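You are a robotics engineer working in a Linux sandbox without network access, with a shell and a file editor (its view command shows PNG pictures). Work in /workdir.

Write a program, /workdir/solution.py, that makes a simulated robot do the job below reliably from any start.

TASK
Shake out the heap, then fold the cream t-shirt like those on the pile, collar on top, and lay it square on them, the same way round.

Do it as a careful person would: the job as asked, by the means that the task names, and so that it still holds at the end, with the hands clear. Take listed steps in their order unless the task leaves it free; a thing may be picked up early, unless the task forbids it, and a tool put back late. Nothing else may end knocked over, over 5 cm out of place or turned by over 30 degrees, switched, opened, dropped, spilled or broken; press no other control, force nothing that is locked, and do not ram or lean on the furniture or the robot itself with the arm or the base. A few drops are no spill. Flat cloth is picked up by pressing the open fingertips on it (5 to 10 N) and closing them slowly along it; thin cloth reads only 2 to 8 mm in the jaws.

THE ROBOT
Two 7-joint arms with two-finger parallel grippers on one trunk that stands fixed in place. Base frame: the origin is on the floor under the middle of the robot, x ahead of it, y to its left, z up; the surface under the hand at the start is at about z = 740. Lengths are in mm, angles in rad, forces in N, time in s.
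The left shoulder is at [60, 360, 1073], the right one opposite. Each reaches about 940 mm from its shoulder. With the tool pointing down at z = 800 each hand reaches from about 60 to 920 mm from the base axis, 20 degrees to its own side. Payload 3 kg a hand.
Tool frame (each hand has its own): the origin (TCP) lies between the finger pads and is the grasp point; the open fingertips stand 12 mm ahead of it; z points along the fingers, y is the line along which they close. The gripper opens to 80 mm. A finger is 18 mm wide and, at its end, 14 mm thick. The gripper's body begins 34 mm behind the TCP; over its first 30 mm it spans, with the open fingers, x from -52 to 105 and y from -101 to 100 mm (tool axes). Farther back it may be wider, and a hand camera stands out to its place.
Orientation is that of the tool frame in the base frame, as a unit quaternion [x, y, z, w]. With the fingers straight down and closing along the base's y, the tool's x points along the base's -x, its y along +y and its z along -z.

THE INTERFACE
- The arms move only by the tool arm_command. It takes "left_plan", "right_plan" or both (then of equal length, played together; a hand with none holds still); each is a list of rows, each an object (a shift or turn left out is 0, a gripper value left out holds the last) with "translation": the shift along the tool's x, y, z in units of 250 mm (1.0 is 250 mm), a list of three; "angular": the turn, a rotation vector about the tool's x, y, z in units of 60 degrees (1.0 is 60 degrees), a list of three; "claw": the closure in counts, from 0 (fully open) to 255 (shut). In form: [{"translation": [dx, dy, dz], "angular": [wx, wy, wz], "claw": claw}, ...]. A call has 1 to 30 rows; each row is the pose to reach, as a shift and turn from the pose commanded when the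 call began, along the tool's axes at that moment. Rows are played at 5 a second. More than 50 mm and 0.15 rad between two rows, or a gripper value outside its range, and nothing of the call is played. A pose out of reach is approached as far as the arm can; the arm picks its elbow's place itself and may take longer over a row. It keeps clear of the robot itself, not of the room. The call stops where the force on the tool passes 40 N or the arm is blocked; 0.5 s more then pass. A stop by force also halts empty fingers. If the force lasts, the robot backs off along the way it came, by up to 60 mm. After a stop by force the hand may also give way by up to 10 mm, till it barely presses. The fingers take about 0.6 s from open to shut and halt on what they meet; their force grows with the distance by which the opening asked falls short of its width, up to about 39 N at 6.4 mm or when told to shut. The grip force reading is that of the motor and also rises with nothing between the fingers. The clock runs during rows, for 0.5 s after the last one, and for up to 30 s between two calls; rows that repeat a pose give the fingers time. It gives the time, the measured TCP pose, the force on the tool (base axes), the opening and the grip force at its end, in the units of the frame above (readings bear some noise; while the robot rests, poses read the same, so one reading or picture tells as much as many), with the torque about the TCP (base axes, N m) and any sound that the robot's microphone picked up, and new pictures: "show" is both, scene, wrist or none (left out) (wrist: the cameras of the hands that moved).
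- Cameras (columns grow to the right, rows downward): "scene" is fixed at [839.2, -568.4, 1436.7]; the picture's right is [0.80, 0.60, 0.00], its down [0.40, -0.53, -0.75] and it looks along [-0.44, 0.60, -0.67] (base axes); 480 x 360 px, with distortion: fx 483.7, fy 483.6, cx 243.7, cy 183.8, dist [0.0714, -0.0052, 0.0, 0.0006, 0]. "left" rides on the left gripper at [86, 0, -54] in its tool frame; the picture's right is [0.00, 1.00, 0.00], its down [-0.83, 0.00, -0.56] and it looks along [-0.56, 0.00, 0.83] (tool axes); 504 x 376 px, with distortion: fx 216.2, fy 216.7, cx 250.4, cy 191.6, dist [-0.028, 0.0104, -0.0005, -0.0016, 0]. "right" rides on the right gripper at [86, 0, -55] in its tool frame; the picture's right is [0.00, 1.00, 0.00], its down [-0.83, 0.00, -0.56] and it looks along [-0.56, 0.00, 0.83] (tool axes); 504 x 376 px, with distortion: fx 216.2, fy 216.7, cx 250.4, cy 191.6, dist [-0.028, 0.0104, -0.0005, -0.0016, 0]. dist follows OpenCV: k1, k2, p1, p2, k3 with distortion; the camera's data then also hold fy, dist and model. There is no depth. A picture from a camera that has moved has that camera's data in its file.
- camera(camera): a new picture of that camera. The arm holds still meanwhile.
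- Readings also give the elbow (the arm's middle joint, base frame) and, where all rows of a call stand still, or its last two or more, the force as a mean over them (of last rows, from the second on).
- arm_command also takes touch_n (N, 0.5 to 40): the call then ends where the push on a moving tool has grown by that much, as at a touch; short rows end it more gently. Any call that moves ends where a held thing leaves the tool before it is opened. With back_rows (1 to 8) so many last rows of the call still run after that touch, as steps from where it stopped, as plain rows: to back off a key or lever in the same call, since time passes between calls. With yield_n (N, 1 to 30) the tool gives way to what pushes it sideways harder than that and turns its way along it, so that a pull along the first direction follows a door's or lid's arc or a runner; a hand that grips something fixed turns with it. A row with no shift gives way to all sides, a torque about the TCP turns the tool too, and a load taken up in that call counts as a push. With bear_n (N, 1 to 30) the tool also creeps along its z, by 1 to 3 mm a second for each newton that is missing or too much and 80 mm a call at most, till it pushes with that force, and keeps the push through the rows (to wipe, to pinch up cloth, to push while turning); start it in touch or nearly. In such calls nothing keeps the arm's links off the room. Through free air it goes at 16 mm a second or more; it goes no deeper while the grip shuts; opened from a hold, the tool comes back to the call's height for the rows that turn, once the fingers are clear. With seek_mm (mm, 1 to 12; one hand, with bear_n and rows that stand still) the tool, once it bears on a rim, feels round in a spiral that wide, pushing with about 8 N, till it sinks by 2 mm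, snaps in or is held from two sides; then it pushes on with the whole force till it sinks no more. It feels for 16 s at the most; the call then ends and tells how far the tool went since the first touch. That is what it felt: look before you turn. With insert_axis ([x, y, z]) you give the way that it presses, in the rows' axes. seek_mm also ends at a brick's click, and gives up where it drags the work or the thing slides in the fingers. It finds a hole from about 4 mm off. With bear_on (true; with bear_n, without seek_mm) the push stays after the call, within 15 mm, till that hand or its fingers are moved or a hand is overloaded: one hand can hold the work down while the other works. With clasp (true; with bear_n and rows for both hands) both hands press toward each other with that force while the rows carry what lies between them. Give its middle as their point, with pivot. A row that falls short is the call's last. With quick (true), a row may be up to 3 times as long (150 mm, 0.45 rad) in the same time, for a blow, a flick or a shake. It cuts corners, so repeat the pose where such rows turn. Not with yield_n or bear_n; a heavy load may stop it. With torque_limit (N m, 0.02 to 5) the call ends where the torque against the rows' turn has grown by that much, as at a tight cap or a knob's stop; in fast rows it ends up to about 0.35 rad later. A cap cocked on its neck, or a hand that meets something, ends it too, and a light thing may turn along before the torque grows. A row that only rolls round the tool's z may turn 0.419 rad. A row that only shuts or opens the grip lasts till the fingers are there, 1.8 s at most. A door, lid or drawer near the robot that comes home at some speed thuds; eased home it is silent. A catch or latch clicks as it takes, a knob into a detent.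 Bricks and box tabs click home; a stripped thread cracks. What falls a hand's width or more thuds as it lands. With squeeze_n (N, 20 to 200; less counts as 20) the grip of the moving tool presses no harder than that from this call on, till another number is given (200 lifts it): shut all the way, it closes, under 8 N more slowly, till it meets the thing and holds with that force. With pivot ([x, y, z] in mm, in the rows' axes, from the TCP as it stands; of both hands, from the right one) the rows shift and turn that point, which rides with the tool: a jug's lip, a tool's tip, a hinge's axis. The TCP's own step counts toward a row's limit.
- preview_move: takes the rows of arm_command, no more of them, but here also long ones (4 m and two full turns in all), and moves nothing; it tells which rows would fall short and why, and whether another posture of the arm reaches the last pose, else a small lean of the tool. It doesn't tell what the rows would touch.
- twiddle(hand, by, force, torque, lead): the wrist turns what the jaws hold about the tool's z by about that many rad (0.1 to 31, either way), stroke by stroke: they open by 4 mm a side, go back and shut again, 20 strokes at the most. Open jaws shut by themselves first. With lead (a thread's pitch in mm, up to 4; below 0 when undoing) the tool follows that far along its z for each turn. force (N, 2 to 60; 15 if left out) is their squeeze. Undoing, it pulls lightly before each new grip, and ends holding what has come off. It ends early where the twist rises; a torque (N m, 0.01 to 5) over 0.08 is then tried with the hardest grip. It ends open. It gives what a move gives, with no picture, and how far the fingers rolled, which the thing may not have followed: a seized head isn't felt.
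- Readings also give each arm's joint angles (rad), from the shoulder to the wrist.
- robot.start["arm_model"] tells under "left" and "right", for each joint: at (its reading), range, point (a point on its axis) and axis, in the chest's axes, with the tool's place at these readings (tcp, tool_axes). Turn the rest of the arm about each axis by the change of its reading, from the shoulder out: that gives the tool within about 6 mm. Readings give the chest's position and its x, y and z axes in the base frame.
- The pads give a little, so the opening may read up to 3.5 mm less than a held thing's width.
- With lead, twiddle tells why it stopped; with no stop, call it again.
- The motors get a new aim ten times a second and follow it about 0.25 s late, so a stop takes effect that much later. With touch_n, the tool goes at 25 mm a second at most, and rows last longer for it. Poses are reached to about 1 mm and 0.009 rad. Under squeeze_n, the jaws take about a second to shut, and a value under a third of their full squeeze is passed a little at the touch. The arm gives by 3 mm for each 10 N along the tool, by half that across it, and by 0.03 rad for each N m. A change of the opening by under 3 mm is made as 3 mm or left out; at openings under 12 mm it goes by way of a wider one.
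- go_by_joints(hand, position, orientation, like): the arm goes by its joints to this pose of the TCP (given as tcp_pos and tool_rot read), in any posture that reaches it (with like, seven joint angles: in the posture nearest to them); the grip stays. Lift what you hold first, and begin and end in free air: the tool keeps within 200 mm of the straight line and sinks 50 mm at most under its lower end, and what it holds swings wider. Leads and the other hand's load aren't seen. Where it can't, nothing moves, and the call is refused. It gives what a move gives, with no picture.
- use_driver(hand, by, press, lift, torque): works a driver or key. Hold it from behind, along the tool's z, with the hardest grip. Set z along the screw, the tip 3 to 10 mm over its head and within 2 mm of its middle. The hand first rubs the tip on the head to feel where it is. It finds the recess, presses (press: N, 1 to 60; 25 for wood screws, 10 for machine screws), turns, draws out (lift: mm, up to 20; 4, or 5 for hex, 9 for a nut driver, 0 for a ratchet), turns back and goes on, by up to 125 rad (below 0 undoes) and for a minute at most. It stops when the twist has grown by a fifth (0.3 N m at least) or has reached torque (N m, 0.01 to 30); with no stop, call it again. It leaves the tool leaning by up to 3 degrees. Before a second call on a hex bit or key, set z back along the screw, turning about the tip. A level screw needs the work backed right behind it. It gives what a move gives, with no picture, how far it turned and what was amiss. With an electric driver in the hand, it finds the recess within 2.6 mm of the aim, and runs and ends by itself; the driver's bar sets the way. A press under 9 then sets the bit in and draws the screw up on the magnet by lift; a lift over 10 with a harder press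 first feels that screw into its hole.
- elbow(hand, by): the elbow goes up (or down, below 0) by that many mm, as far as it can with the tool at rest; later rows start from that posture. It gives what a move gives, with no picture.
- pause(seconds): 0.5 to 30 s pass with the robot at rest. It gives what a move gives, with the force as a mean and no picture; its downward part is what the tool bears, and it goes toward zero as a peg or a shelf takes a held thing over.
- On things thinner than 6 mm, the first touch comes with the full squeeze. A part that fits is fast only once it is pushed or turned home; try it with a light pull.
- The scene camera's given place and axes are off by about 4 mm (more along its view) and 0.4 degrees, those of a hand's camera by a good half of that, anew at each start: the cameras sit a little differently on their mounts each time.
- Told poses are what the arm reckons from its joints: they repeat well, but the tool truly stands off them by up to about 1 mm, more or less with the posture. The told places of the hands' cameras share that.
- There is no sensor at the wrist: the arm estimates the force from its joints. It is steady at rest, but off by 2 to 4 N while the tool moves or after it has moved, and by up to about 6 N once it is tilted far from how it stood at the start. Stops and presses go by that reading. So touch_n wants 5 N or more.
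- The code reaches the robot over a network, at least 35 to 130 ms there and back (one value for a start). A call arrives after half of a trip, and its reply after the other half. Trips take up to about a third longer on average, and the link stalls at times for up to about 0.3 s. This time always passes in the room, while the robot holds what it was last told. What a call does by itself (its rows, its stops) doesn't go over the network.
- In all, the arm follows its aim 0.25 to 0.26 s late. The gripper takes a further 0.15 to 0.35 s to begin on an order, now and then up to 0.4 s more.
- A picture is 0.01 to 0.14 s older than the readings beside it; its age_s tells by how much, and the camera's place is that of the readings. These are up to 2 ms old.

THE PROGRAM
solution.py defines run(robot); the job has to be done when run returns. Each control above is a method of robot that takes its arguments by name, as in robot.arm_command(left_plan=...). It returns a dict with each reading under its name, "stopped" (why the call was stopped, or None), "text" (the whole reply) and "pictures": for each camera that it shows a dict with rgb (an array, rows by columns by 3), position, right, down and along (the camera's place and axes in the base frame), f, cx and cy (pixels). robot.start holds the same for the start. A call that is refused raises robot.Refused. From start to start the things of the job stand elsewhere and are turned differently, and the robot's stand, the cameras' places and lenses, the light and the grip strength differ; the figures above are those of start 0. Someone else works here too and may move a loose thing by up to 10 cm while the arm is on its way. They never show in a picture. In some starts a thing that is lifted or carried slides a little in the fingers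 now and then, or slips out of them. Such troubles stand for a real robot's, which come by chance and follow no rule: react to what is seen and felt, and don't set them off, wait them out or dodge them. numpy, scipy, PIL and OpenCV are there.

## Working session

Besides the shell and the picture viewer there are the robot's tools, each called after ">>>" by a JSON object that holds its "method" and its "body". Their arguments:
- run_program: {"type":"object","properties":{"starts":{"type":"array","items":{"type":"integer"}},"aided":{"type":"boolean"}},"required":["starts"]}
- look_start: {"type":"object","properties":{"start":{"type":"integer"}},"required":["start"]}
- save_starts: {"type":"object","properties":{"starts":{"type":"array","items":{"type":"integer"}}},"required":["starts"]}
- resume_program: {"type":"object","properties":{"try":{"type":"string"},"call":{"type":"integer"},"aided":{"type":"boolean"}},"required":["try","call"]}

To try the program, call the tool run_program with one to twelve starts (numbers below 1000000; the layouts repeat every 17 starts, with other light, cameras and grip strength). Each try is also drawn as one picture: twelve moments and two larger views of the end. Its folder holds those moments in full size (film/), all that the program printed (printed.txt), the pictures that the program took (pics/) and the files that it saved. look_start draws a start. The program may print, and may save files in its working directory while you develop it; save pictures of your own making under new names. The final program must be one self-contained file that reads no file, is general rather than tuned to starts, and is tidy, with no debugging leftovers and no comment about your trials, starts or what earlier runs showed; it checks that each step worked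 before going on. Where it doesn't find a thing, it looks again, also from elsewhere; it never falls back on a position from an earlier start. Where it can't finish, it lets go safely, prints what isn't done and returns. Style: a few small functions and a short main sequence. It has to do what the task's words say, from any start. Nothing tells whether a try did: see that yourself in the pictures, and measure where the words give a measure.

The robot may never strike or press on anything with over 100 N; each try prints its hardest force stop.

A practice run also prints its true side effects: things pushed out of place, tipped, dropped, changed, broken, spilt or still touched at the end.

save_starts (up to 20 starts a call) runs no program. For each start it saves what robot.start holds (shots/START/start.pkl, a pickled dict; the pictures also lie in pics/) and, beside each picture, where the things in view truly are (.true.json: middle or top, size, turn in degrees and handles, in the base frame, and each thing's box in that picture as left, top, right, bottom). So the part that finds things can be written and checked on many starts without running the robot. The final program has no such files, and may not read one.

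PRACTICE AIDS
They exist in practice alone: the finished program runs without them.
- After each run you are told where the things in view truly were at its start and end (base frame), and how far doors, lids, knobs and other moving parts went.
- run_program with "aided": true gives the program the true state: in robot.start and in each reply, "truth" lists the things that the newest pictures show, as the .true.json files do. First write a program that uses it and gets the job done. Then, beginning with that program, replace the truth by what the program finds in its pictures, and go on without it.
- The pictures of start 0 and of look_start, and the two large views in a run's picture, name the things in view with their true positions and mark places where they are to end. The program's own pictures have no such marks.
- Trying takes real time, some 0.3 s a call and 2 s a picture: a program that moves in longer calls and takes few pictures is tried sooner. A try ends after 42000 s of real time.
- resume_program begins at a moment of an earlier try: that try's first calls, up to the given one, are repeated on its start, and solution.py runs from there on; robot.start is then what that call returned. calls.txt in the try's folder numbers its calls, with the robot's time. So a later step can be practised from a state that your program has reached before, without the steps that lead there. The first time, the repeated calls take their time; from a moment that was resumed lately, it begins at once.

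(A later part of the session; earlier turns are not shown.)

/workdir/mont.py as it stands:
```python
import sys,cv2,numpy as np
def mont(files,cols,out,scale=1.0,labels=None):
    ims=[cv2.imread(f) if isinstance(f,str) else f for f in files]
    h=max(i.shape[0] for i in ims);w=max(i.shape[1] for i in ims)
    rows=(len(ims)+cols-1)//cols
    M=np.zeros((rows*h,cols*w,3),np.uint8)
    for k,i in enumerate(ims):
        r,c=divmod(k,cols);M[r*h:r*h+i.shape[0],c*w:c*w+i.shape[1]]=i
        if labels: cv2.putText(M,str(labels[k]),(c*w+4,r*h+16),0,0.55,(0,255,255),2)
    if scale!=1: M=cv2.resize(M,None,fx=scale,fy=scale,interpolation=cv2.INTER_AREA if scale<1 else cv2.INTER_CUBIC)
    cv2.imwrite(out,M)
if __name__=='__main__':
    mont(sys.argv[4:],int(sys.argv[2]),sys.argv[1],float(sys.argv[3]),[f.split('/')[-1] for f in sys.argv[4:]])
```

```bash
cd /workdir && ls . dev runs && wc -l dev/*.py && cat dev/base.py
```

```text
.:
__pycache__
dev
log.txt
mont.py
pics
runs
shots
solution.py
start0

dev:
aid.py
base.py
dry.py
e1.py
e2.py
e3.py
e4.py
e5.py
e6.py
e7.py
e8.py
kin.py
lib.py
mkvar.py
mock.py
see.py
stage.py
tops.py
tv.py
var.py
vis.py

runs:
002_start1
003_start0
004_start11
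004_start14
004_start6
004_start9
005_start11
005_start13
005_start14
005_start15
005_start2
005_start4
005_start6
005_start9
008_start14
008_start16
008_start18
008_start31
008_start48
008_start50
008_start52
008_start65
008_start82
008_start84
008_start86
008_start99
009_start14
009_start31
010_start14
011_start31
013_start14
013_start201
013_start48
013_start65
013_start82
014_start133
014_start14
014_start82
015_start116
015_start133
015_start14
015_start150
015_start167
015_start184
015_start201
015_start31
015_start48
015_start65
015_start82
015_start99
017_start116
017_start133
017_start14
017_start150
017_start21
017_start31
017_start38
017_start4
017_start48
017_start65
017_start82
017_start99
018_start0
018_start1
018_start10
018_start11
018_start12
018_start16
018_start2
018_start3
018_start5
018_start7
018_start8
018_start9
019_start0
019_start10
019_start11
019_start13
019_start14
019_start15
019_start2
019_start3
019_start4
019_start6
019_start7
019_start9
020_start12
020_start15
020_start16
020_start18
020_start21
020_start31
020_start38
020_start48
020_start5
020_start6
020_start65
020_start8
   12 dev/aid.py
  108 dev/base.py
   13 dev/dry.py
   17 dev/e1.py
   31 dev/e2.py
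   46 dev/e3.py
  138 dev/e4.py
   24 dev/e5.py
  153 dev/e6.py
  170 dev/e7.py
   44 dev/e8.py
   35 dev/kin.py
   14 dev/lib.py
    7 dev/mkvar.py
   81 dev/mock.py
  131 dev/see.py
   12 dev/stage.py
    7 dev/tops.py
    6 dev/tv.py
    1 dev/var.py
   31 dev/vis.py
 1081 total
import time
import numpy as np
import cv2
from scipy import ndimage
from scipy.spatial.transform import Rotation as Rot

HANDS = ("left", "right")
SIDE = {"left": 1, "right": -1}
DOWN = Rot.from_quat([0, 1, 0, 0])
_LOG = open("log.txt", "w")
_TXT = open("text.txt", "w")
def log(*a): print(*a, file=_LOG, flush=True)

def vec(*a): return np.array(a, float)
def heading(d): return np.degrees(np.arctan2(d[1],d[0]))
def wrap(a,mid,span=360): return (a-mid+span/2)%span+mid-span/2
def way(deg): return vec(np.cos(np.radians(deg)), np.sin(np.radians(deg)))

def tool(yaw=0.0, lean=0.0, towards=0.0):
    return np.r_[yaw, lean * way(towards)]

def rotation(t):
    return Rot.from_rotvec([t[2], -t[1], 0], degrees=True) * Rot.from_euler("z", t[0], degrees=True) * DOWN

def mid_yaw(h, p):
    return heading(vec(p[0] - 60, p[1] - 360 * SIDE[h])) - 45 * SIDE[h]

def within_reach(h, p, t):
    d = p - vec(60, 360 * SIDE[h], 1073)
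    t = np.array(t, float)
    for _ in range(70):
        z = rotation(t).apply([0, 0, 1])
        wrist = np.hypot(d @ z - 210, np.linalg.norm(np.cross(d, z)) - 88)
        if 238 <= wrist <= 695:
            break
        t[1:] += way(heading(d)) * (1 if wrist > 695 else -1)
    return t

class Arms:
    def __init__(self, robot):
        self.robot = robot
        self.last = robot.start
        self.claw = {h: (0 if robot.start[h + "_width"] > 70 else 255 if robot.start[h + "_width"] < 15 else int(255*(1-robot.start[h + "_width"]/80))) for h in HANDS}
    def pos(self, h): return np.array(self.last[h + "_tcp_pos"], float)
    def rot(self, h): return Rot.from_quat(self.last[h + "_tool_rot"])
    def att(self, h):
        z = self.rot(h).apply([0, 0, 1])
        t = tool(0, np.degrees(np.arccos(np.clip(-z[2], -1, 1))), heading(z))
        t[0] = wrap(-np.degrees((rotation(t).inv() * self.rot(h)).as_rotvec()[2]), mid_yaw(h, self.pos(h)))
        return t
    def rows(self, h, poses):
        p0, r0 = self.pos(h), self.rot(h)
        return [{"translation": (r0.inv().apply(p - p0) / 250).tolist(),
                 "angular": ((r0.inv() * rotation(r)).as_rotvec() / np.radians(60)).tolist(), "claw": int(c)} for p, r, c in poses]
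    def play(self, paths, **opt):
        n = len(next(iter(paths.values())))
        for i in range(0, n, 30):
            plans = {h + "_plan": self.rows(h, p[i:i + 30]) for h, p in paths.items()}
            t=time.time()
            self.last = self.robot.arm_command(**plans, **opt)
            for h, p in paths.items(): self.claw[h] = p[i:i + 30][-1][2]
            log(f"[{self.last['clock']:.1f} r{time.time()-t:.0f}]", *[f"{h[0]} {self.pos(h).round().astype(int).tolist()} w{self.last[h+'_width']} g{self.last[h+'_finger_force']} f{self.last[h+'_contact_force']}" for h in paths], (self.last["stopped"] or '')[:90], *[l for l in self.last["text"].split("\n") if "reach" in l or "short" in l or ":" not in l])
            print(self.last["text"][:1500],"\n----",file=_TXT,flush=True)
            if self.last["stopped"] or any(np.linalg.norm(self.pos(h)-p[i:i+30][-1][0])>25 for h,p in paths.items()): break
        return self.last
    def go(self, step=47.0, turn=0.135, hold=0, soft=False, **kw):
        goals = {h: kw.pop(h) for h in HANDS if h in kw}
        goals = {h: (g if isinstance(g, list) else [g]) for h, g in goals.items()}
        ways = {h: [np.r_[self.pos(h), self.att(h), self.claw[h]]] for h in goals}
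        marks = [0.0]
        for k in range(max(len(g) for g in goals.values())):
            cost = 1e-3
            for h, g in goals.items():
                a = ways[h][-1]; b = a.copy()
                p, r, c = (tuple(g[min(k, len(g) - 1)]) + (None, None))[:3]
                if p is not None: b[:3] = p
                if r is not None: b[3:6] = r
                if c is not None: b[6] = c
                if p is not None: b[3:6] = within_reach(h, b[:3], b[3:6])
                ways[h].append(b)
                R = [rotation(t) for t in np.linspace(a[3:6], b[3:6], 9)]
                cost = max(cost, np.linalg.norm(b[:3] - a[:3]) / step, 8 * max((u.inv() * v).magnitude() for u, v in zip(R, R[1:])) / turn)
            marks.append(marks[-1] + cost)
        n = int(np.ceil(marks[-1]))
        w = np.r_[0.35, 0.7, np.ones(max(n - 2, 0)), 0.65, 0.3] if soft else np.ones(n)
        at = np.r_[np.cumsum(w) / w.sum() * marks[-1], [marks[-1]] * hold]
        paths = {}
        for h, way_ in ways.items():
            P = np.stack([np.interp(at, marks, col) for col in np.array(way_).T], 1)
            paths[h] = [(p[:3], p[3:6], round(p[6])) for p in P]
        return self.play(paths, **kw)
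    def unwind(self, h, limit=0.5):
        q = np.array(self.last[h + "_joint angles"])
        if abs(q[2]) > limit:
            like = np.r_[q[0] + q[2], q[1], 0, q[3], 0, q[5:]]
            t0=self.last['clock']
            try:
                self.last = self.robot.go_by_joints(hand=h, position=self.pos(h).tolist(), orientation=self.rot(h).as_quat().tolist(), like=like.tolist())
                log('unwind',h,q.round(2).tolist(),self.last[h + "_joint angles"],round(self.last['clock']-t0,1))
                print(self.last["text"][:1500],"\n----",file=_TXT,flush=True)
            except self.robot.Refused as e:
                log('unwind refused',e)
    def see(self, cam):
        r = self.robot.camera(camera=cam)
        log('pic', cam)
        if 'truth' in r:
            self.truth = r['truth']
        return r["pictures"][cam]
```

```bash
cd /workdir && cat dev/see.py dev/aid.py
```

```text
TABLE = 740.0
CELL = 2.0
GRID = np.stack(np.meshgrid(np.arange(200, 940, CELL), np.arange(-800, 760, CELL), indexing="ij"), -1)
SHOULDER = np.array([[0, 15], [30, 12], [56, 1], [72, 13], [160, 54], [215, 86], [267, 125]], float)


def project(pic, points):
    d = np.asarray(points, float) - pic["position"]
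    depth = d @ pic["along"]
    x, y = (d @ pic[k] / np.maximum(depth, 1) for k in ("right", "down"))
    k1, k2, p1, p2, k3 = pic["dist"]
    r = np.minimum(x * x + y * y, 3)
    s = 1 + k1 * r + k2 * r * r + k3 * r ** 3
    u = pic["f"] * (x * s + 2 * p1 * x * y + p2 * (r + 2 * x * x)) + pic["cx"]
    v = pic["fy"] * (y * s + p1 * (r + 2 * y * y) + 2 * p2 * x * y) + pic["cy"]
    return np.where((depth > 20)[..., None], np.stack([u, v], -1), -99).astype(np.float32)


def disc(mm):
    return cv2.getStructuringElement(cv2.MORPH_ELLIPSE, (int(mm / CELL) | 1,) * 2)


def blur(image, weight, mm):
    small = [cv2.resize(a.astype(np.float32), None, fx=0.2, fy=0.2, interpolation=cv2.INTER_AREA) for a in (image * weight, weight)]
    top, bottom = (cv2.GaussianBlur(a, (0, 0), mm / CELL / 5) for a in small)
    return cv2.resize(top / (bottom + 1e-9), image.shape[::-1])


def top_view(pic, z=TABLE + 4):
    uv = project(pic, np.dstack([GRID, np.full(GRID.shape[:2], z)]))
    rgb = cv2.remap(pic["rgb"], uv, None, cv2.INTER_LINEAR).astype(np.float32)
    height, width = pic["rgb"].shape[:2]
    fingers = (uv[..., 1] > 0.645 * height) & (abs(uv[..., 0] - width / 2) > 0.135 * width)
    inside = (uv > 2).all(-1) & (uv < [width - 3, 0.94 * height]).all(-1) & ~fingers
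    tone = np.log(cv2.GaussianBlur(rgb, (0, 0), 0.8) + 2)
    return tone.mean(-1), tone[..., :2].mean(-1) - tone[..., 2], inside


def cloth_score(pic, z=TABLE + 4):
    light, yellow, inside = top_view(pic, z)
    near = inside & (GRID[..., 0] > 340) & (np.linalg.norm(GRID - pic["position"][:2], axis=-1) < 600)
    near &= light > np.median(light[near]) - 0.6
    soft = blur(yellow, inside, 5)
    counts, edges = np.histogram(soft[near], np.arange(-0.2, 0.8, 0.005))
    counts = np.convolve(counts, np.hanning(9), "same")
    plain = edges[np.argmax(counts[:-22] * np.sqrt(counts[22:] + 0.05 * counts.max()))]
    bare = inside & (abs(soft - plain) < 0.04) & (light > np.median(light[near]) - 0.6)
    tint = np.clip((yellow - blur(yellow, bare, 90)) / 0.11, -0.5, 1.3)
    shine = np.clip((light - blur(light, bare, 50)) / 0.45, -0.3, 1.0)
    return np.where(inside, np.minimum((tint + shine) / 2, tint + 0.35), 0), inside


def cloth_map(pics, z=TABLE + 4):
    total, weight = 0, 1e-9
    for pic in pics:
        score, inside = cloth_score(pic, z)
        w = inside / (1 + (np.linalg.norm(GRID - pic["position"][:2], axis=-1) / 350) ** 4)
        total, weight = total + score * w, weight + w
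    return total / weight


def cell(p):
    return np.moveaxis((np.asarray(p, float)[..., :2] - GRID[0, 0]) / CELL, -1, 0)


def sample(image, points):
    return ndimage.map_coordinates(image, cell(points), order=1, mode="nearest")


def blob(score, near):
    mask = cv2.morphologyEx((score > 0.45).astype(np.uint8), cv2.MORPH_OPEN, disc(10))
    labels, n = ndimage.label(mask)
    weight = np.exp(-(np.linalg.norm(GRID - near, axis=-1) / 200) ** 2)
    best = np.argmax(np.bincount(labels.ravel(), (weight * mask).ravel()))
    mask = cv2.morphologyEx(mask * (labels == best), cv2.MORPH_CLOSE, disc(18))
    return ndimage.binary_fill_holes(mask)


def distance(mask):
    inner, outer = (cv2.distanceTransform(m.astype(np.uint8), cv2.DIST_L2, 5) for m in (mask, ~mask))
    return cv2.GaussianBlur((outer - inner) * CELL, (0, 0), 1)


def place(points, pose):
    c, s = np.cos(np.radians(pose[..., 2:])), np.sin(np.radians(pose[..., 2:]))
    u, v = np.asarray(points, float).reshape(-1, 2).T
    return np.stack([pose[..., :1] - v * c - u * s, pose[..., 1:2] - v * s + u * c], -1)


def trace(line, step=7):
    along = np.r_[0, np.cumsum(np.linalg.norm(np.diff(line, axis=0), axis=1))]
    at = np.arange(0, along[-1], step)
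    return np.stack([np.interp(at, along, c) for c in line.T], 1)


def fit(mask, edge, inner, poses):
    field = distance(mask)

    def cost(pose, cap):
        on = np.minimum(abs(sample(field, place(edge, pose))), cap).mean(-1)
        return on + np.clip(sample(field, place(inner, pose)) + 10, 0, cap).mean(-1)

    best = poses[np.argsort(cost(poses, 25))[:40]]
    rng = np.random.default_rng(0)
    for spread in (8, 6, 4, 3, 2, 1.5, 1):
        trial = np.vstack([best, (best[:, None] + rng.normal(0, spread, (len(best), 12, 3)) * [1, 1, 0.4]).reshape(-1, 3)])
        best = trial[np.argsort(cost(trial, 12))[:20]]
    return best[0], cost(best[0], 12)


def rim(mask, step=4):
    contour = max(cv2.findContours(mask.astype(np.uint8), cv2.RETR_EXTERNAL, cv2.CHAIN_APPROX_NONE)[0], key=len)
    return GRID[contour[::step, 0, 1], contour[::step, 0, 0]]


def find_collar(mask):
    points = rim(mask)
    poses = np.array([[*(p + 14 * way(a)), a] for p in points for a in range(0, 360, 8)])
    found = []
    for s in (1, -1):
        edge = np.vstack([trace(SHOULDER[:5] * [-s, 1], 20), trace(np.vstack([SHOULDER, [[226, 214]]]) * [s, 1], 9)])
        found.append((*fit(mask, edge, [[-90 * s, 90], [0, 50], [110 * s, 70], [200 * s, 130]], poses), s))
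    return min(found, key=lambda f: f[1])


def edge_along(mask, start, direction, limit=600):
    steps = np.arange(0, limit, 1.0)
    out = sample(distance(mask), start + steps[:, None] * direction) > 0
    return start + direction * steps[np.argmax(out)]


def shirt(A, cam=None, fresh=False):
    if cam: A.see(cam)
    T = getattr(A,'truth',[]) if cam or fresh else A.robot.start['truth']
    for t in T:
        if t['name']=='cream t-shirt':
            log('TRUTH',*[np.array(c).astype(int).tolist() for c in t['own_corners']+[t['neck']]],t['lies_open'],t['top_z'])
            A.known=t
            return t
    log('TRUTH none')
    return A.known
```

```bash
cd /workdir && cat dev/e7.py
```

```text
def U(d): d=np.array(d,float)[:2]; return d/np.linalg.norm(d)
def P3(p,z): return vec(p[0],p[1],z)
def perp(d): return vec(-d[1],d[0])
def tag(A,t): log('==',t); A.robot.label=t
def mocked(A): return getattr(A.robot,'mock',False) is True
def truth(A,cam,guess):
    if mocked(A): return [np.array(g,float) for g in guess]
    t=shirt(A,cam)
    return [np.array(c) for c in t['own_corners']+[t['neck']]]
def claw(w): return int(255*(1-w/80))
def pinch(A,spots,z=757,force=7,high=835):
    # spots: hand -> (middle when open, middle when shut, opening, attitude)
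    A.go(**{h:[(P3(a,high),t,claw(w)),(P3(a,z+13),None)] for h,(a,b,w,t) in spots.items()})
    F=[0,0,0,0,.25,.5,.75,1]
    for k in range(3):
        A.play({h:[(P3(a+(b-a)*f,z+(5 if i==0 else 0)),A.att(h),claw(w*(1-f))) for i,f in enumerate(F)] for h,(a,b,w,t) in spots.items()},bear_n=force)
        if not A.last['stopped'] and min(A.last[h+'_width'] for h in spots)>1: return
        if mocked(A) or k==2: return
        log('retry pinch')
        A.go(**{h:(P3(a,z+13),None,claw(w)) for h,(a,b,w,t) in spots.items()},hold=2)
def scoop(e,o,t,bite=24,gap=12): return (e-o*(bite-gap)/2,e-o*(bite-3),bite+gap,t)
def release(A,hands,width=30):
    A.go(**{h:(A.pos(h)+vec(0,0,1),None,claw(width)) for h in hands},hold=1)
def look(A,c,z=1100,yaws=(-70,70)):
    A.go(**{h:[(A.pos(h)+vec(0,0,70),None),(P3(c-way(y)*190,z),tool(y),0)] for h,y in zip(HANDS,yaws)})
    for h in HANDS: A.unwind(h)
    if mocked(A): return None
    pics=[A.see(h) for h in HANDS]; shirt(A,None,True)
    score=cloth_map(pics)
    d=GRID-A.pile[:2]; F=way(A.pile[2])
    score[(abs(d@F)<135)&(abs(d@perp(F))<125)]=0
    return blob(score,c)
def shake(A,hands,d,n=2):
    A.play({h:[(A.pos(h)+k*np.array(d),A.att(h),255) for k in [.5,.5,-.5,-.5]*n+[0,0]] for h in hands},quick=True)
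def seq(*hs): return {h:[k[h] for k in hs] for h in hs[0]}
def bar(c,z,d,half,out=0,lean=(0,0),flip=False):
    # the hands on a line, d pointing from the right one to the left one; jaws close across the line
    return {h:(P3(c+d*SIDE[h]*half,z),np.r_[wrap(heading(-d*SIDE[h]),mid_yaw(h,c+d*SIDE[h]*half)),-d*SIDE[h]*out+np.array(lean)]) for h in HANDS}
def run(robot):
    A = Arms(robot)
    n,dg,sd,sk,side,u,last=VAR[tuple(robot.start['left_tcp_pos'])]
    log('VARIANT',n,dg,sd,sk,side,u,last)
    s=1; home,away='left','right'; X=vec(1,0); Y=vec(0,1)
    x0=235; ym,yc=(100,65) if n%17==14 else (200,200)
    t = shirt(A)
    A.pile=vec(544,-327,12) if n%17==14 else vec(580,-185,-3)
    pc,Fp=A.pile[:2],way(A.pile[2])
    c3, nk = np.array(t['own_corners'][3]), np.array(t['neck'])
    d=U(nk-c3); yaw=heading(d)+8; g=c3[:2]+d*10
    yaw=min(yaw,mid_yaw(home,g)+140)
    H=vec(470,s*60,1520)
    def sidepose(tip,dist,off,lean): return (tip+vec(off,-s*dist,0),tool(90*s,lean,90*s))
    tag(A,'heap')
    A.go(**{home:[(P3(g,850),tool(yaw),80),(P3(g,770),None)],away:([400,-s*330,1100],tool(90*s,50,90*s))})
    A.go(**{home:(P3(g,756),None)})
    A.go(**{home:(None,None,255)})
    RH=tool(-90*s,55,-40*s)
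    A.go(**{home:[(P3(g,950),None),(H,RH)],away:sidepose(H-vec(0,0,490),300,-110,75)},soft=True)
    shake(A,[home],(0,0,-110),1)
    tag(A,'air')
    G=[H-vec(0,0,490)]*5
    c=truth(A,away,G)
    tip=c[1]+vec(0,0,20)
    A.go(**{away:[sidepose(tip,150,40,90),sidepose(tip,70,0,100),sidepose(tip,-8,0,100)]},soft=True)
    A.go(**{away:(None,None,255)})
    tag(A,'diag')
    w=260
    first={away:([520,ym-190,1100],tool(90,50,90)),home:([520,ym+190,1250],tool(-90,50,-90))}
    if dg=='away':
        A.go(**seq(first,bar(vec(450,ym+70),1100,Y,240,20),bar(vec(400,ym+150),1070,Y,w,15),bar(vec(650,ym+70),800,Y,w,12),bar(vec(730,ym),775,Y,w,10)),soft=True)
        guess=vec(515,ym+150,139)
    else:
        A.go(**seq(first,bar(vec(605,ym+70),1100,Y,240,20),bar(vec(710,ym+150),1070,Y,w,15),bar(vec(450,ym+70),800,Y,w,12),bar(vec(370,ym),775,Y,w,10)),soft=True)
        guess=vec(570,ym+150,41)
    release(A,HANDS,40)
    m=look(A,vec(550,ym+30))
    pose,cost,free=find_collar(m) if m is not None else (guess,0,0)
    log('collar',pose.round(),round(cost,1),free)
    if np.linalg.norm(pose[:2]-guess[:2])>90 or abs(wrap(pose[2]-guess[2],0))>30: log('no collar'); return
    tag(A,'shoulders')
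    spots={}
    for h in HANDS:
        k=SIDE[h]*(-1 if dg=='away' else 1)
        e,e2=place([[k*(56+.89*sd),4+.46*sd],[k*(56+.89*(sd+1)),4+.46*(sd+1)]],pose); d=U(e2-e); o=-perp(d)*k
        if m is not None:
            e1=edge_along(m,e-o*60,o,100); log('edge',h,round((e1-e)@o)); e=e1
        spots[h]=scoop(e,o,tool(wrap(heading(-d),mid_yaw(h,e))))
    pinch(A,spots)
    half=54+.89*sd; v0=14+.46*sd
    phi=-30 if side!='A' else -35; F=way(phi); Lf=perp(F)
    mid=(A.pos('left')+A.pos('right'))[:2]/2
    up={h:(A.pos(h)+vec(0,0,120),None) for h in HANDS}
    if side!='A':
        top=vec(x0+485,yc-125); hem=top-F*472
        A.go(**seq(up,bar(mid/2+hem/2+F*30,1200,Lf,half-6,20),bar(hem+F*10,1230,Lf,half,20)),soft=True)
        if sk: shake(A,HANDS,P3(F*70,0))
        else: A.go(**bar(hem+F*10,1230,Lf,half,20),hold=2)
        truth(A,'scene',G)
        A.go(**seq(bar(hem,1190,Lf,half,20),bar(hem+F*25,1145,Lf,half,20),bar(top-F*(v0+40),790,Lf,half,10,-F*10),bar(top-F*v0,772,Lf,half,6,-F*18)),soft=True,step=45)
        release(A,HANDS)
        cen=top-F*236
        m=look(A,cen,yaws=(-100,80))
        if m is not None:
            mids=[(edge_along(m,top-F*v,Lf)+edge_along(m,top-F*v,-Lf))/2 for v in (280,330,380,430)]
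            log('widths',[round(np.linalg.norm(edge_along(m,top-F*v,Lf)-edge_along(m,top-F*v,-Lf))) for v in (280,330,380,430)])
            F=U(top-F*v0-np.mean(mids,0)); Lf=perp(F); cen=top-F*236
        def ends(k):
            if m is None: return top+Lf*k*u-F*45,top+Lf*k*u-F*452
            return edge_along(m,cen+Lf*k*u,F)-F*22,edge_along(m,cen+Lf*k*u,-F)+F*20
        TUCK=[(-25,70),(-90,150),(-135,185),(-145,178),(-60,85),(-5,38),(3,30)]
        DRAPE=[(-45,400),(-50,365),(-205,205),(-235,185),(-150,165),(-60,85),(-5,38),(3,30)]
        for k in ((1,-1) if side=='tucks' else (-1,)):
            tag(A,'side')
            a,b=ends(k); c=(a+b)/2; d=U(b-a); hl=np.linalg.norm(a-b)/2; o=Lf*k
            log('line',a.round(),b.round())
            pinch(A,{h:(p[:2],p[:2],44,t) for h,(p,t) in bar(c,0,d,hl).items()})
            if side=='tucks': A.go(**seq(*[bar(c+o*w_,740+z,d,hl+3,0,-o*15*(i>3)) for i,(w_,z) in enumerate(TUCK)]),soft=True,step=35)
            else:
                A.go(**seq(bar(c-o*30,860,d,hl+3),bar(c-o*60,1000,d,hl+3),bar(c-o*45,1150,d,hl+3)),soft=True,hold=2)
                truth(A,'scene',G)
                A.go(**seq(*[bar(c+o*w_,740+z,d,hl+3,0,-o*15*(i>3)) for i,(w_,z) in enumerate(DRAPE)]),soft=True,step=35)
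            release(A,HANDS)
            m=look(A,cen,1050,yaws=(-100,80))
        tag(A,'last')
        if m is not None:
            mids=[(edge_along(m,cen+F*v,Lf)+edge_along(m,cen+F*v,-Lf))/2 for v in (-150,-75,0,75,150)]
            log('widths',[round(np.linalg.norm(edge_along(m,cen+F*v,Lf)-edge_along(m,cen+F*v,-Lf))) for v in (-150,-75,0,75,150)])
            cen=np.mean(mids,0); F=U(mids[4]+mids[3]-mids[1]-mids[0]); Lf=perp(F)
            top=edge_along(m,cen,F)+F*14; log('length',(top-edge_along(m,cen,-F))@F)
        hw=82
        def on(e,z,lean=0): return bar(pc+Fp*e,781+z,perp(Fp),hw+2,8,Fp*lean)
        if last=='spine':
            c=top-F*244
            pinch(A,{h:(p[:2],p[:2],50,t) for h,(p,t) in bar(c,0,Lf,hw,4).items()},z=762,force=8)
            A.go(**seq(bar(c,860,Lf,hw+2,8),bar(c,1060,Lf,hw+2,8),on(135,285)),soft=True,hold=2)
            truth(A,'scene',G)
            A.go(**seq(on(135,235),on(-100,52,10),on(-118,36,15)),soft=True,step=35)
        else:
            c=top-F*20
            pinch(A,{h:scoop(p[:2],F,t,44,12) for h,(p,t) in bar(c,0,Lf,hw,4).items()},z=760,force=8)
            A.go(**seq(*[bar(c-F*a,z,Lf,hw+2,8) for a,z in ((55,850),(120,980),(240,1100),(330,1190))],on(115,470)),soft=True,hold=2)
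            truth(A,'scene',G)
            A.go(**seq(on(115,430),on(93,400),on(-160,165),on(-150,185),on(-60,135),on(45,50,-10),on(62,34,-15)),soft=True,step=35)
    else:
        sp=vec(x0+190,yc+50)
        def at(e,z,lean=0,out=20): return bar(sp+F*e,740+z,Lf,half,out,F*lean)
        A.go(**seq(up,at(170,450),at(240,480)),soft=True,hold=2)
        truth(A,'scene',G)
        L=472-v0
        A.go(**seq(at(240,L+25),at(215,L-15),at(-40,L-250),at(-30,L-230),at(60,L-280,-5,12),at(210-v0,45,-15,8),at(228-v0,32,-18,6)),soft=True,step=38)
        release(A,HANDS)
        cen=sp+F*120
        m=look(A,cen,1050,yaws=(-100,80))
        tag(A,'side')
        a,b=sp+F*180+Lf*u,sp+F*22+Lf*u
        if m is not None:
            a,b=edge_along(m,cen+Lf*u,F)-F*30,edge_along(m,cen+Lf*u,-F)+F*22
        log('line',a.round(),b.round())
        c=(a+b)/2; hl=np.linalg.norm(a-b)/2; d=U(b-a)
        pinch(A,{h:(p[:2],p[:2],50,t) for h,(p,t) in bar(c,0,d,hl,8).items()},z=760,force=8)
        o=perp(Fp); q=pc+Fp*(-122+22+hl)+o*104
        def on(w_,z,lean=0): 
            B=bar(q+o*w_,781+z,-Fp,hl+2,8,-o*lean); B['left'][1][1:]+=-o*(35-lean); return B
        A.go(**seq(bar(c-Lf*30,860,d,hl+2,8),bar(c-Lf*70,1000,d,hl+2,8),bar(c-Lf*90,1170,d,hl+2,8),on(-45,410)),soft=True,hold=2)
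        truth(A,'scene',G)
        A.go(**seq(*[on(w_,z,15*(i>2)) for i,(w_,z) in enumerate([(-50,365),(-205,205),(-235,185),(-150,165),(-60,90),(-5,48),(3,42)])]),soft=True,step=35)
    tag(A,'end')
    release(A,HANDS,35)
    look(A,pc,1080)
    truth(A,'scene',G)
```

```bash
cd /workdir && cat dev/e8.py; cat dev/mock.py; cat dev/lib.py; cat dev/stage.py
```

```text
def P3(p,z): return vec(p[0],p[1],z)
def piles(A,c):
    A.go(right=(P3(c+vec(20,0),1080),tool(0,20,180),0),soft=True); A.unwind('right')
    if getattr(A.robot,'mock',False) is True: return None
    A.see('right')
    if not any('folded' in t['name'] for t in A.truth): A.robot.pause(seconds=.5); A.see('right')
    P=sorted([t for t in A.truth if 'folded' in t['name']],key=lambda t:-t['centre'][2])
    log('PILE',[(np.round(t['centre']).tolist(),t['yaw']) for t in P]); return vec(*P[0]['centre'][:2],P[0]['yaw']+90)
def arc(pose,target,f=1.0):
    chord=target-pose[:2]
    n=pose[2]+(90 if wrap(heading(chord)-pose[2],0)>0 else -90)
    half=wrap(heading(chord)-n,0)
    return pose[:2]+way(n+half*f)*np.linalg.norm(chord)*f*np.sinc(half*f/180)/np.sinc(half/180), n+2*half*f
def slide(A,pose,target,lean,flip,z=757):
    def at(f,gap,z):
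        c,a=arc(pose,target,f); p=c-way(a)*(117+lean/7+gap)
        return (P3(p,z),tool(wrap(a+flip,mid_yaw('right',pose)),lean,a),0)
    A.go(right=[at(0,45,930),at(0,35,800)],soft=True)
    A.go(right=at(0,35,z),step=12)
    A.go(right=[at(f,0,z) for f in np.linspace(0,1,7)],step=14,turn=.06,soft=True)
    A.go(right=[at(1,35,z+12),at(1,60,930)])

def run(robot):
    A=Arms(robot)
    A.go(left=([370,330,1150],tool(0,8,180),0),right=([440,-300,1150],tool(0,10,180),0),soft=True)
    for h in HANDS: A.unwind(h)
    for h in HANDS: A.see(h)
    T=robot.start['truth']
    t=max([t for t in T if 'folded' in t['name']],key=lambda t:t['centre'][2]); home=vec(*t['centre'][:2],t['yaw']+90)
    s=[t for t in T if t['name']=='cream t-shirt'][0]; c=np.array(s['centre'][:2]); log('HEAP',s)
    P={h:vec(min(c[0]-20,560),c[1]+190*SIDE[h]) for h in HANDS}
    A.go(**{h:(P3(P[h],1080),tool(heading(c-P[h])),0) for h in HANDS},soft=True)
    for h in HANDS: A.unwind(h); A.see(h)
    A.go(left=([420,380,1100],tool(-30)))
    piles(A,home[:2])
    if not -340<home[1]<-150 or c[1]-home[1]<350: return
    target=home[:2]+way(home[2]-90+8)*150
    lean,z=[(25,757),(20,757),(28,756),(24,755.5)][int(robot.start['left_tcp_pos'][0])%4]; log('kind',lean,z)
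    slide(A,home,target,lean,180,z)
    c1,a1=arc(home,target); want=vec(*c1,a1+90); log('want',want.round())
    now=piles(A,target)
    if now is None: now=want
    slide(A,now,home[:2],0,0)
    piles(A,home[:2])
"""Kinematic stand-in for the robot: checks row limits, reach, joint limits and clearances."""
import pickle,json,numpy as np,sys
sys.path.insert(0,'/workdir/dev')
from scipy.spatial.transform import Rotation as Rot
import kin
def segd(a,b,c,d):
    s=np.linspace(0,1,9)[:,None]
    return np.linalg.norm((a+(b-a)*s)[:,None]-(c+(d-c)*s)[None],axis=-1).min()
def track(h,q,p,R,n=25):
    m=kin.ST['arm_model'][h]; lo,hi=np.array(m['range']).T
    for i in range(n):
        P,Rr,pts,axs=kin.fk(h,q,True)
        e=np.r_[(p-P)/300,Rot.from_matrix(R@Rr.T).as_rotvec()]
        J=np.vstack([np.cross(axs,P-pts).T/300,axs.T]); free=np.ones(7)
        for _ in range(2):
            Jf=J*free; Jp=Jf.T@np.linalg.inv(Jf@Jf.T+0.001*np.eye(6)); d=Jp@e
            if i<2:
                g=np.zeros(7); g[:3]=np.cross(axs[:3],pts[3]-pts[0])[:,2]/330*0.15; g+=-0.5*(np.clip(q-(hi-.4),0,None)-np.clip(lo+.4-q,0,None))
                d+=(np.eye(7)-Jp@Jf)@g*free
            free=free*~(((q<=lo+1e-6)&(d<0))|((q>=hi-1e-6)&(d>0)))
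        d*=min(1,0.2/(np.abs(d).max()+1e-9)); q=np.clip(q+d,lo,hi)
        if i>2 and np.abs(e).max()<1e-3: break
    return q
BODY=np.array([[x,y,z] for x in(-52,105) for y in(-101,100) for z in(-34,-64)])
def capsules(h,q):
    P,R,pts,_=kin.fk(h,q,True); z=R[:,2]
    return [(pts[1],pts[3],65),(pts[3],pts[4],60),(pts[4],P-210*z,60),(P-260*z,P-110*z,52),(P-65*z+75*R[:,1],P-65*z-75*R[:,1],35),(P-60*z,P-60*z+90*R[:,0],25),(P,P-40*z,15)]
class Mock:
    class Refused(Exception): pass
    mock=True
    def __init__(s,n,verbose=True):
        s.start=pickle.load(open(f'/workdir/shots/{n}/start.pkl','rb')); s.n=n
        s.start['truth']=json.load(open(f'/workdir/shots/{n}/pics/000_right.true.json'))['things']
        s.q={h:np.array(s.start[h+'_joint angles']) for h in('left','right')}; s.t=0; s.w={'left':80,'right':80}; s.calls=0; s.notes=[]; s.label=''
    def reply(s,stopped=None):
        r={'clock':s.t,'stopped':stopped,'text':'','pictures':{}}
        for h in s.q:
            P,R=kin.fk(h,s.q[h]); r.update({h+'_tcp_pos':P,h+'_tool_rot':Rot.from_matrix(R).as_quat(),h+'_width':s.w[h],h+'_finger_force':20,h+'_contact_force':[0,0,0],h+'_joint angles':s.q[h]})
        return r
    def camera(s,camera):
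        s.calls+=1; r=s.reply(); r['pictures']={camera:None}; return r
    def go_by_joints(s,hand,position,orientation,like):
        s.calls+=1; s.t+=2; s.q[hand]=track(hand,np.array(like),np.array(position),Rot.from_quat(orientation).as_matrix(),60); return s.reply()
    def pause(s,seconds): s.t+=seconds; return s.reply()
    def arm_command(s,left_plan=None,right_plan=None,quick=False,**o):
        s.calls+=1
        plans={h:p for h,p in(('left',left_plan),('right',right_plan)) if p}
        assert len({len(p) for p in plans.values()})==1
        base={h:kin.fk(h,s.q[h]) for h in plans}; prev={h:(np.zeros(3),Rot.identity()) for h in plans}; bad={}
        def note(k,v,txt):
            if k not in bad or v>bad[k][0]: bad[k]=(v,txt)
        for i in range(len(next(iter(plans.values())))):
            for h,p in plans.items():
                d=np.array(p[i].get('translation',[0,0,0]))*250; a=Rot.from_rotvec(np.array(p[i].get('angular',[0,0,0]))*np.pi/3); k=3 if quick else 1
                assert np.linalg.norm(d-prev[h][0])<=50*k and (prev[h][1].inv()*a).magnitude()<=0.15*k,('step',s.calls,i,np.linalg.norm(d-prev[h][0]),(prev[h][1].inv()*a).magnitude())
                prev[h]=(d,a); P=base[h][0]+base[h][1]@d; R=base[h][1]@a.as_matrix()
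                q0=s.q[h]; s.q[h]=q=track(h,q0,P,R); Pp,Rr,pts,_=kin.fk(h,q,True)
                if 'claw' in p[i]: s.w[h]=max(4,80*(1-p[i]['claw']/255))
                e=np.linalg.norm(P-Pp); ea=Rot.from_matrix(R@Rr.T).magnitude()
                if e>3 or ea>.02: note('short'+h,e,f'{h} SHORT {e:.0f}mm {ea:.2f} at {P.round()} q={q.round(2)}')
                r=np.linalg.norm(pts[4]-pts[0])
                if r>708: note('str'+h,r,f'{h} stretched {r:.0f} at {P.round()}')
                lo,hi=np.array(kin.ST['arm_model'][h]['range']).T; mg=np.minimum(q-lo,hi-q); mg[3]=hi[3]-q[3]
                if mg.min()<0.12: note('lim'+h,-mg.min(),f'{h} joint{mg.argmin()+1} margin {mg.min():.2f} at {P.round()} q={q.round(2)}')
                z=(P+BODY@R.T)[:,2].min()
                if z<748: note('low'+h,-z,f'{h} body z {z:.0f} at {P.round()}')
            gap=min(segd(a,b,c,d)-r1-r2 for a,b,r1 in capsules('left',s.q['left']) for c,d,r2 in capsules('right',s.q['right']))
            if gap<45: note('gap',-gap,f'arms gap {gap:.0f} at L{kin.fk("left",s.q["left"])[0].round()} R{kin.fk("right",s.q["right"])[0].round()}')
            s.t+=0.2
        s.t+=0.6
        for v,txt in bad.values(): s.notes.append(f'  start {s.n} call {s.calls} t={s.t:.0f} {s.label}: {txt}')
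        return s.reply()
if __name__=='__main__':
    import runpy,os
    os.makedirs('/tmp/mock',exist_ok=True); f=os.path.abspath(sys.argv[1]); os.chdir('/tmp/mock')
    for n in map(int,sys.argv[2:]):
        m=Mock(n)
        try: runpy.run_path(f)['run'](m)
        except AssertionError as e: print('FAILED',m.label,e)
        print(f'start {n}: {m.t:.0f}s {m.calls} calls'); 
        if m.notes: print('\n'.join(m.notes))
import sys,time,os,glob; sys.path.insert(0,'/workdir/dev'); sys.path.insert(0,'/workdir')
from vis import load,ortho,grid
from mont import mont
_c=os.getcwd(); os.chdir('/tmp')
exec(open('/workdir/dev/base.py').read()); exec(open('/workdir/dev/see.py').read())
os.chdir(_c)
def rgbtop(pic,z=744):
    im=cv2.remap(pic['rgb'],project(pic,np.dstack([GRID,np.full(GRID.shape[:2],z)])),None,cv2.INTER_CUBIC)
    return np.clip(im[...,::-1]*(200/np.percentile(im,98)),0,255).astype(np.uint8).copy()
def dots(im,P,col,r=1):
    for p in np.reshape(P,(-1,2)): cv2.circle(im,tuple(int(round(v)) for v in cell(p)[::-1]),r,col,-1)
def crop(im,x0,x1,y0,y1,s=1):
    a,b=cell([x0,y0]).astype(int),cell([x1,y1]).astype(int); im=im[a[0]:b[0],a[1]:b[1]]
    return cv2.resize(im,None,fx=s,fy=s,interpolation=cv2.INTER_CUBIC)
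# stage.py out run index x0 x1 y0 y1 scale cols starts... : the index-th look (left+right blended) of each try
exec(open('/workdir/dev/lib.py').read())
out,run,idx=sys.argv[1:4]; x0,x1,y0,y1=map(int,sys.argv[4:8]); sc=float(sys.argv[8]); cols=int(sys.argv[9])
ims=[];lab=[]
for n in sys.argv[10:]:
    L=sorted(glob.glob(f'/workdir/runs/{run}_start{n}/pics/*_left.png'))[1:]
    for i in idx.split(','):
        try: f=L[int(i)]
        except IndexError: ims.append(np.zeros((10,10,3),np.uint8)); lab.append(n); continue
        im=crop(rgbtop(load(f),float(os.environ.get('Z',744))),x0,x1,y0,y1,sc)
        ims.append(grid(im[...,::-1],x0,y0,CELL/sc)[...,::-1].copy()); lab.append(n+' '+f.split('/')[-1][:3])
mont(ims,cols,out,1,lab)
```

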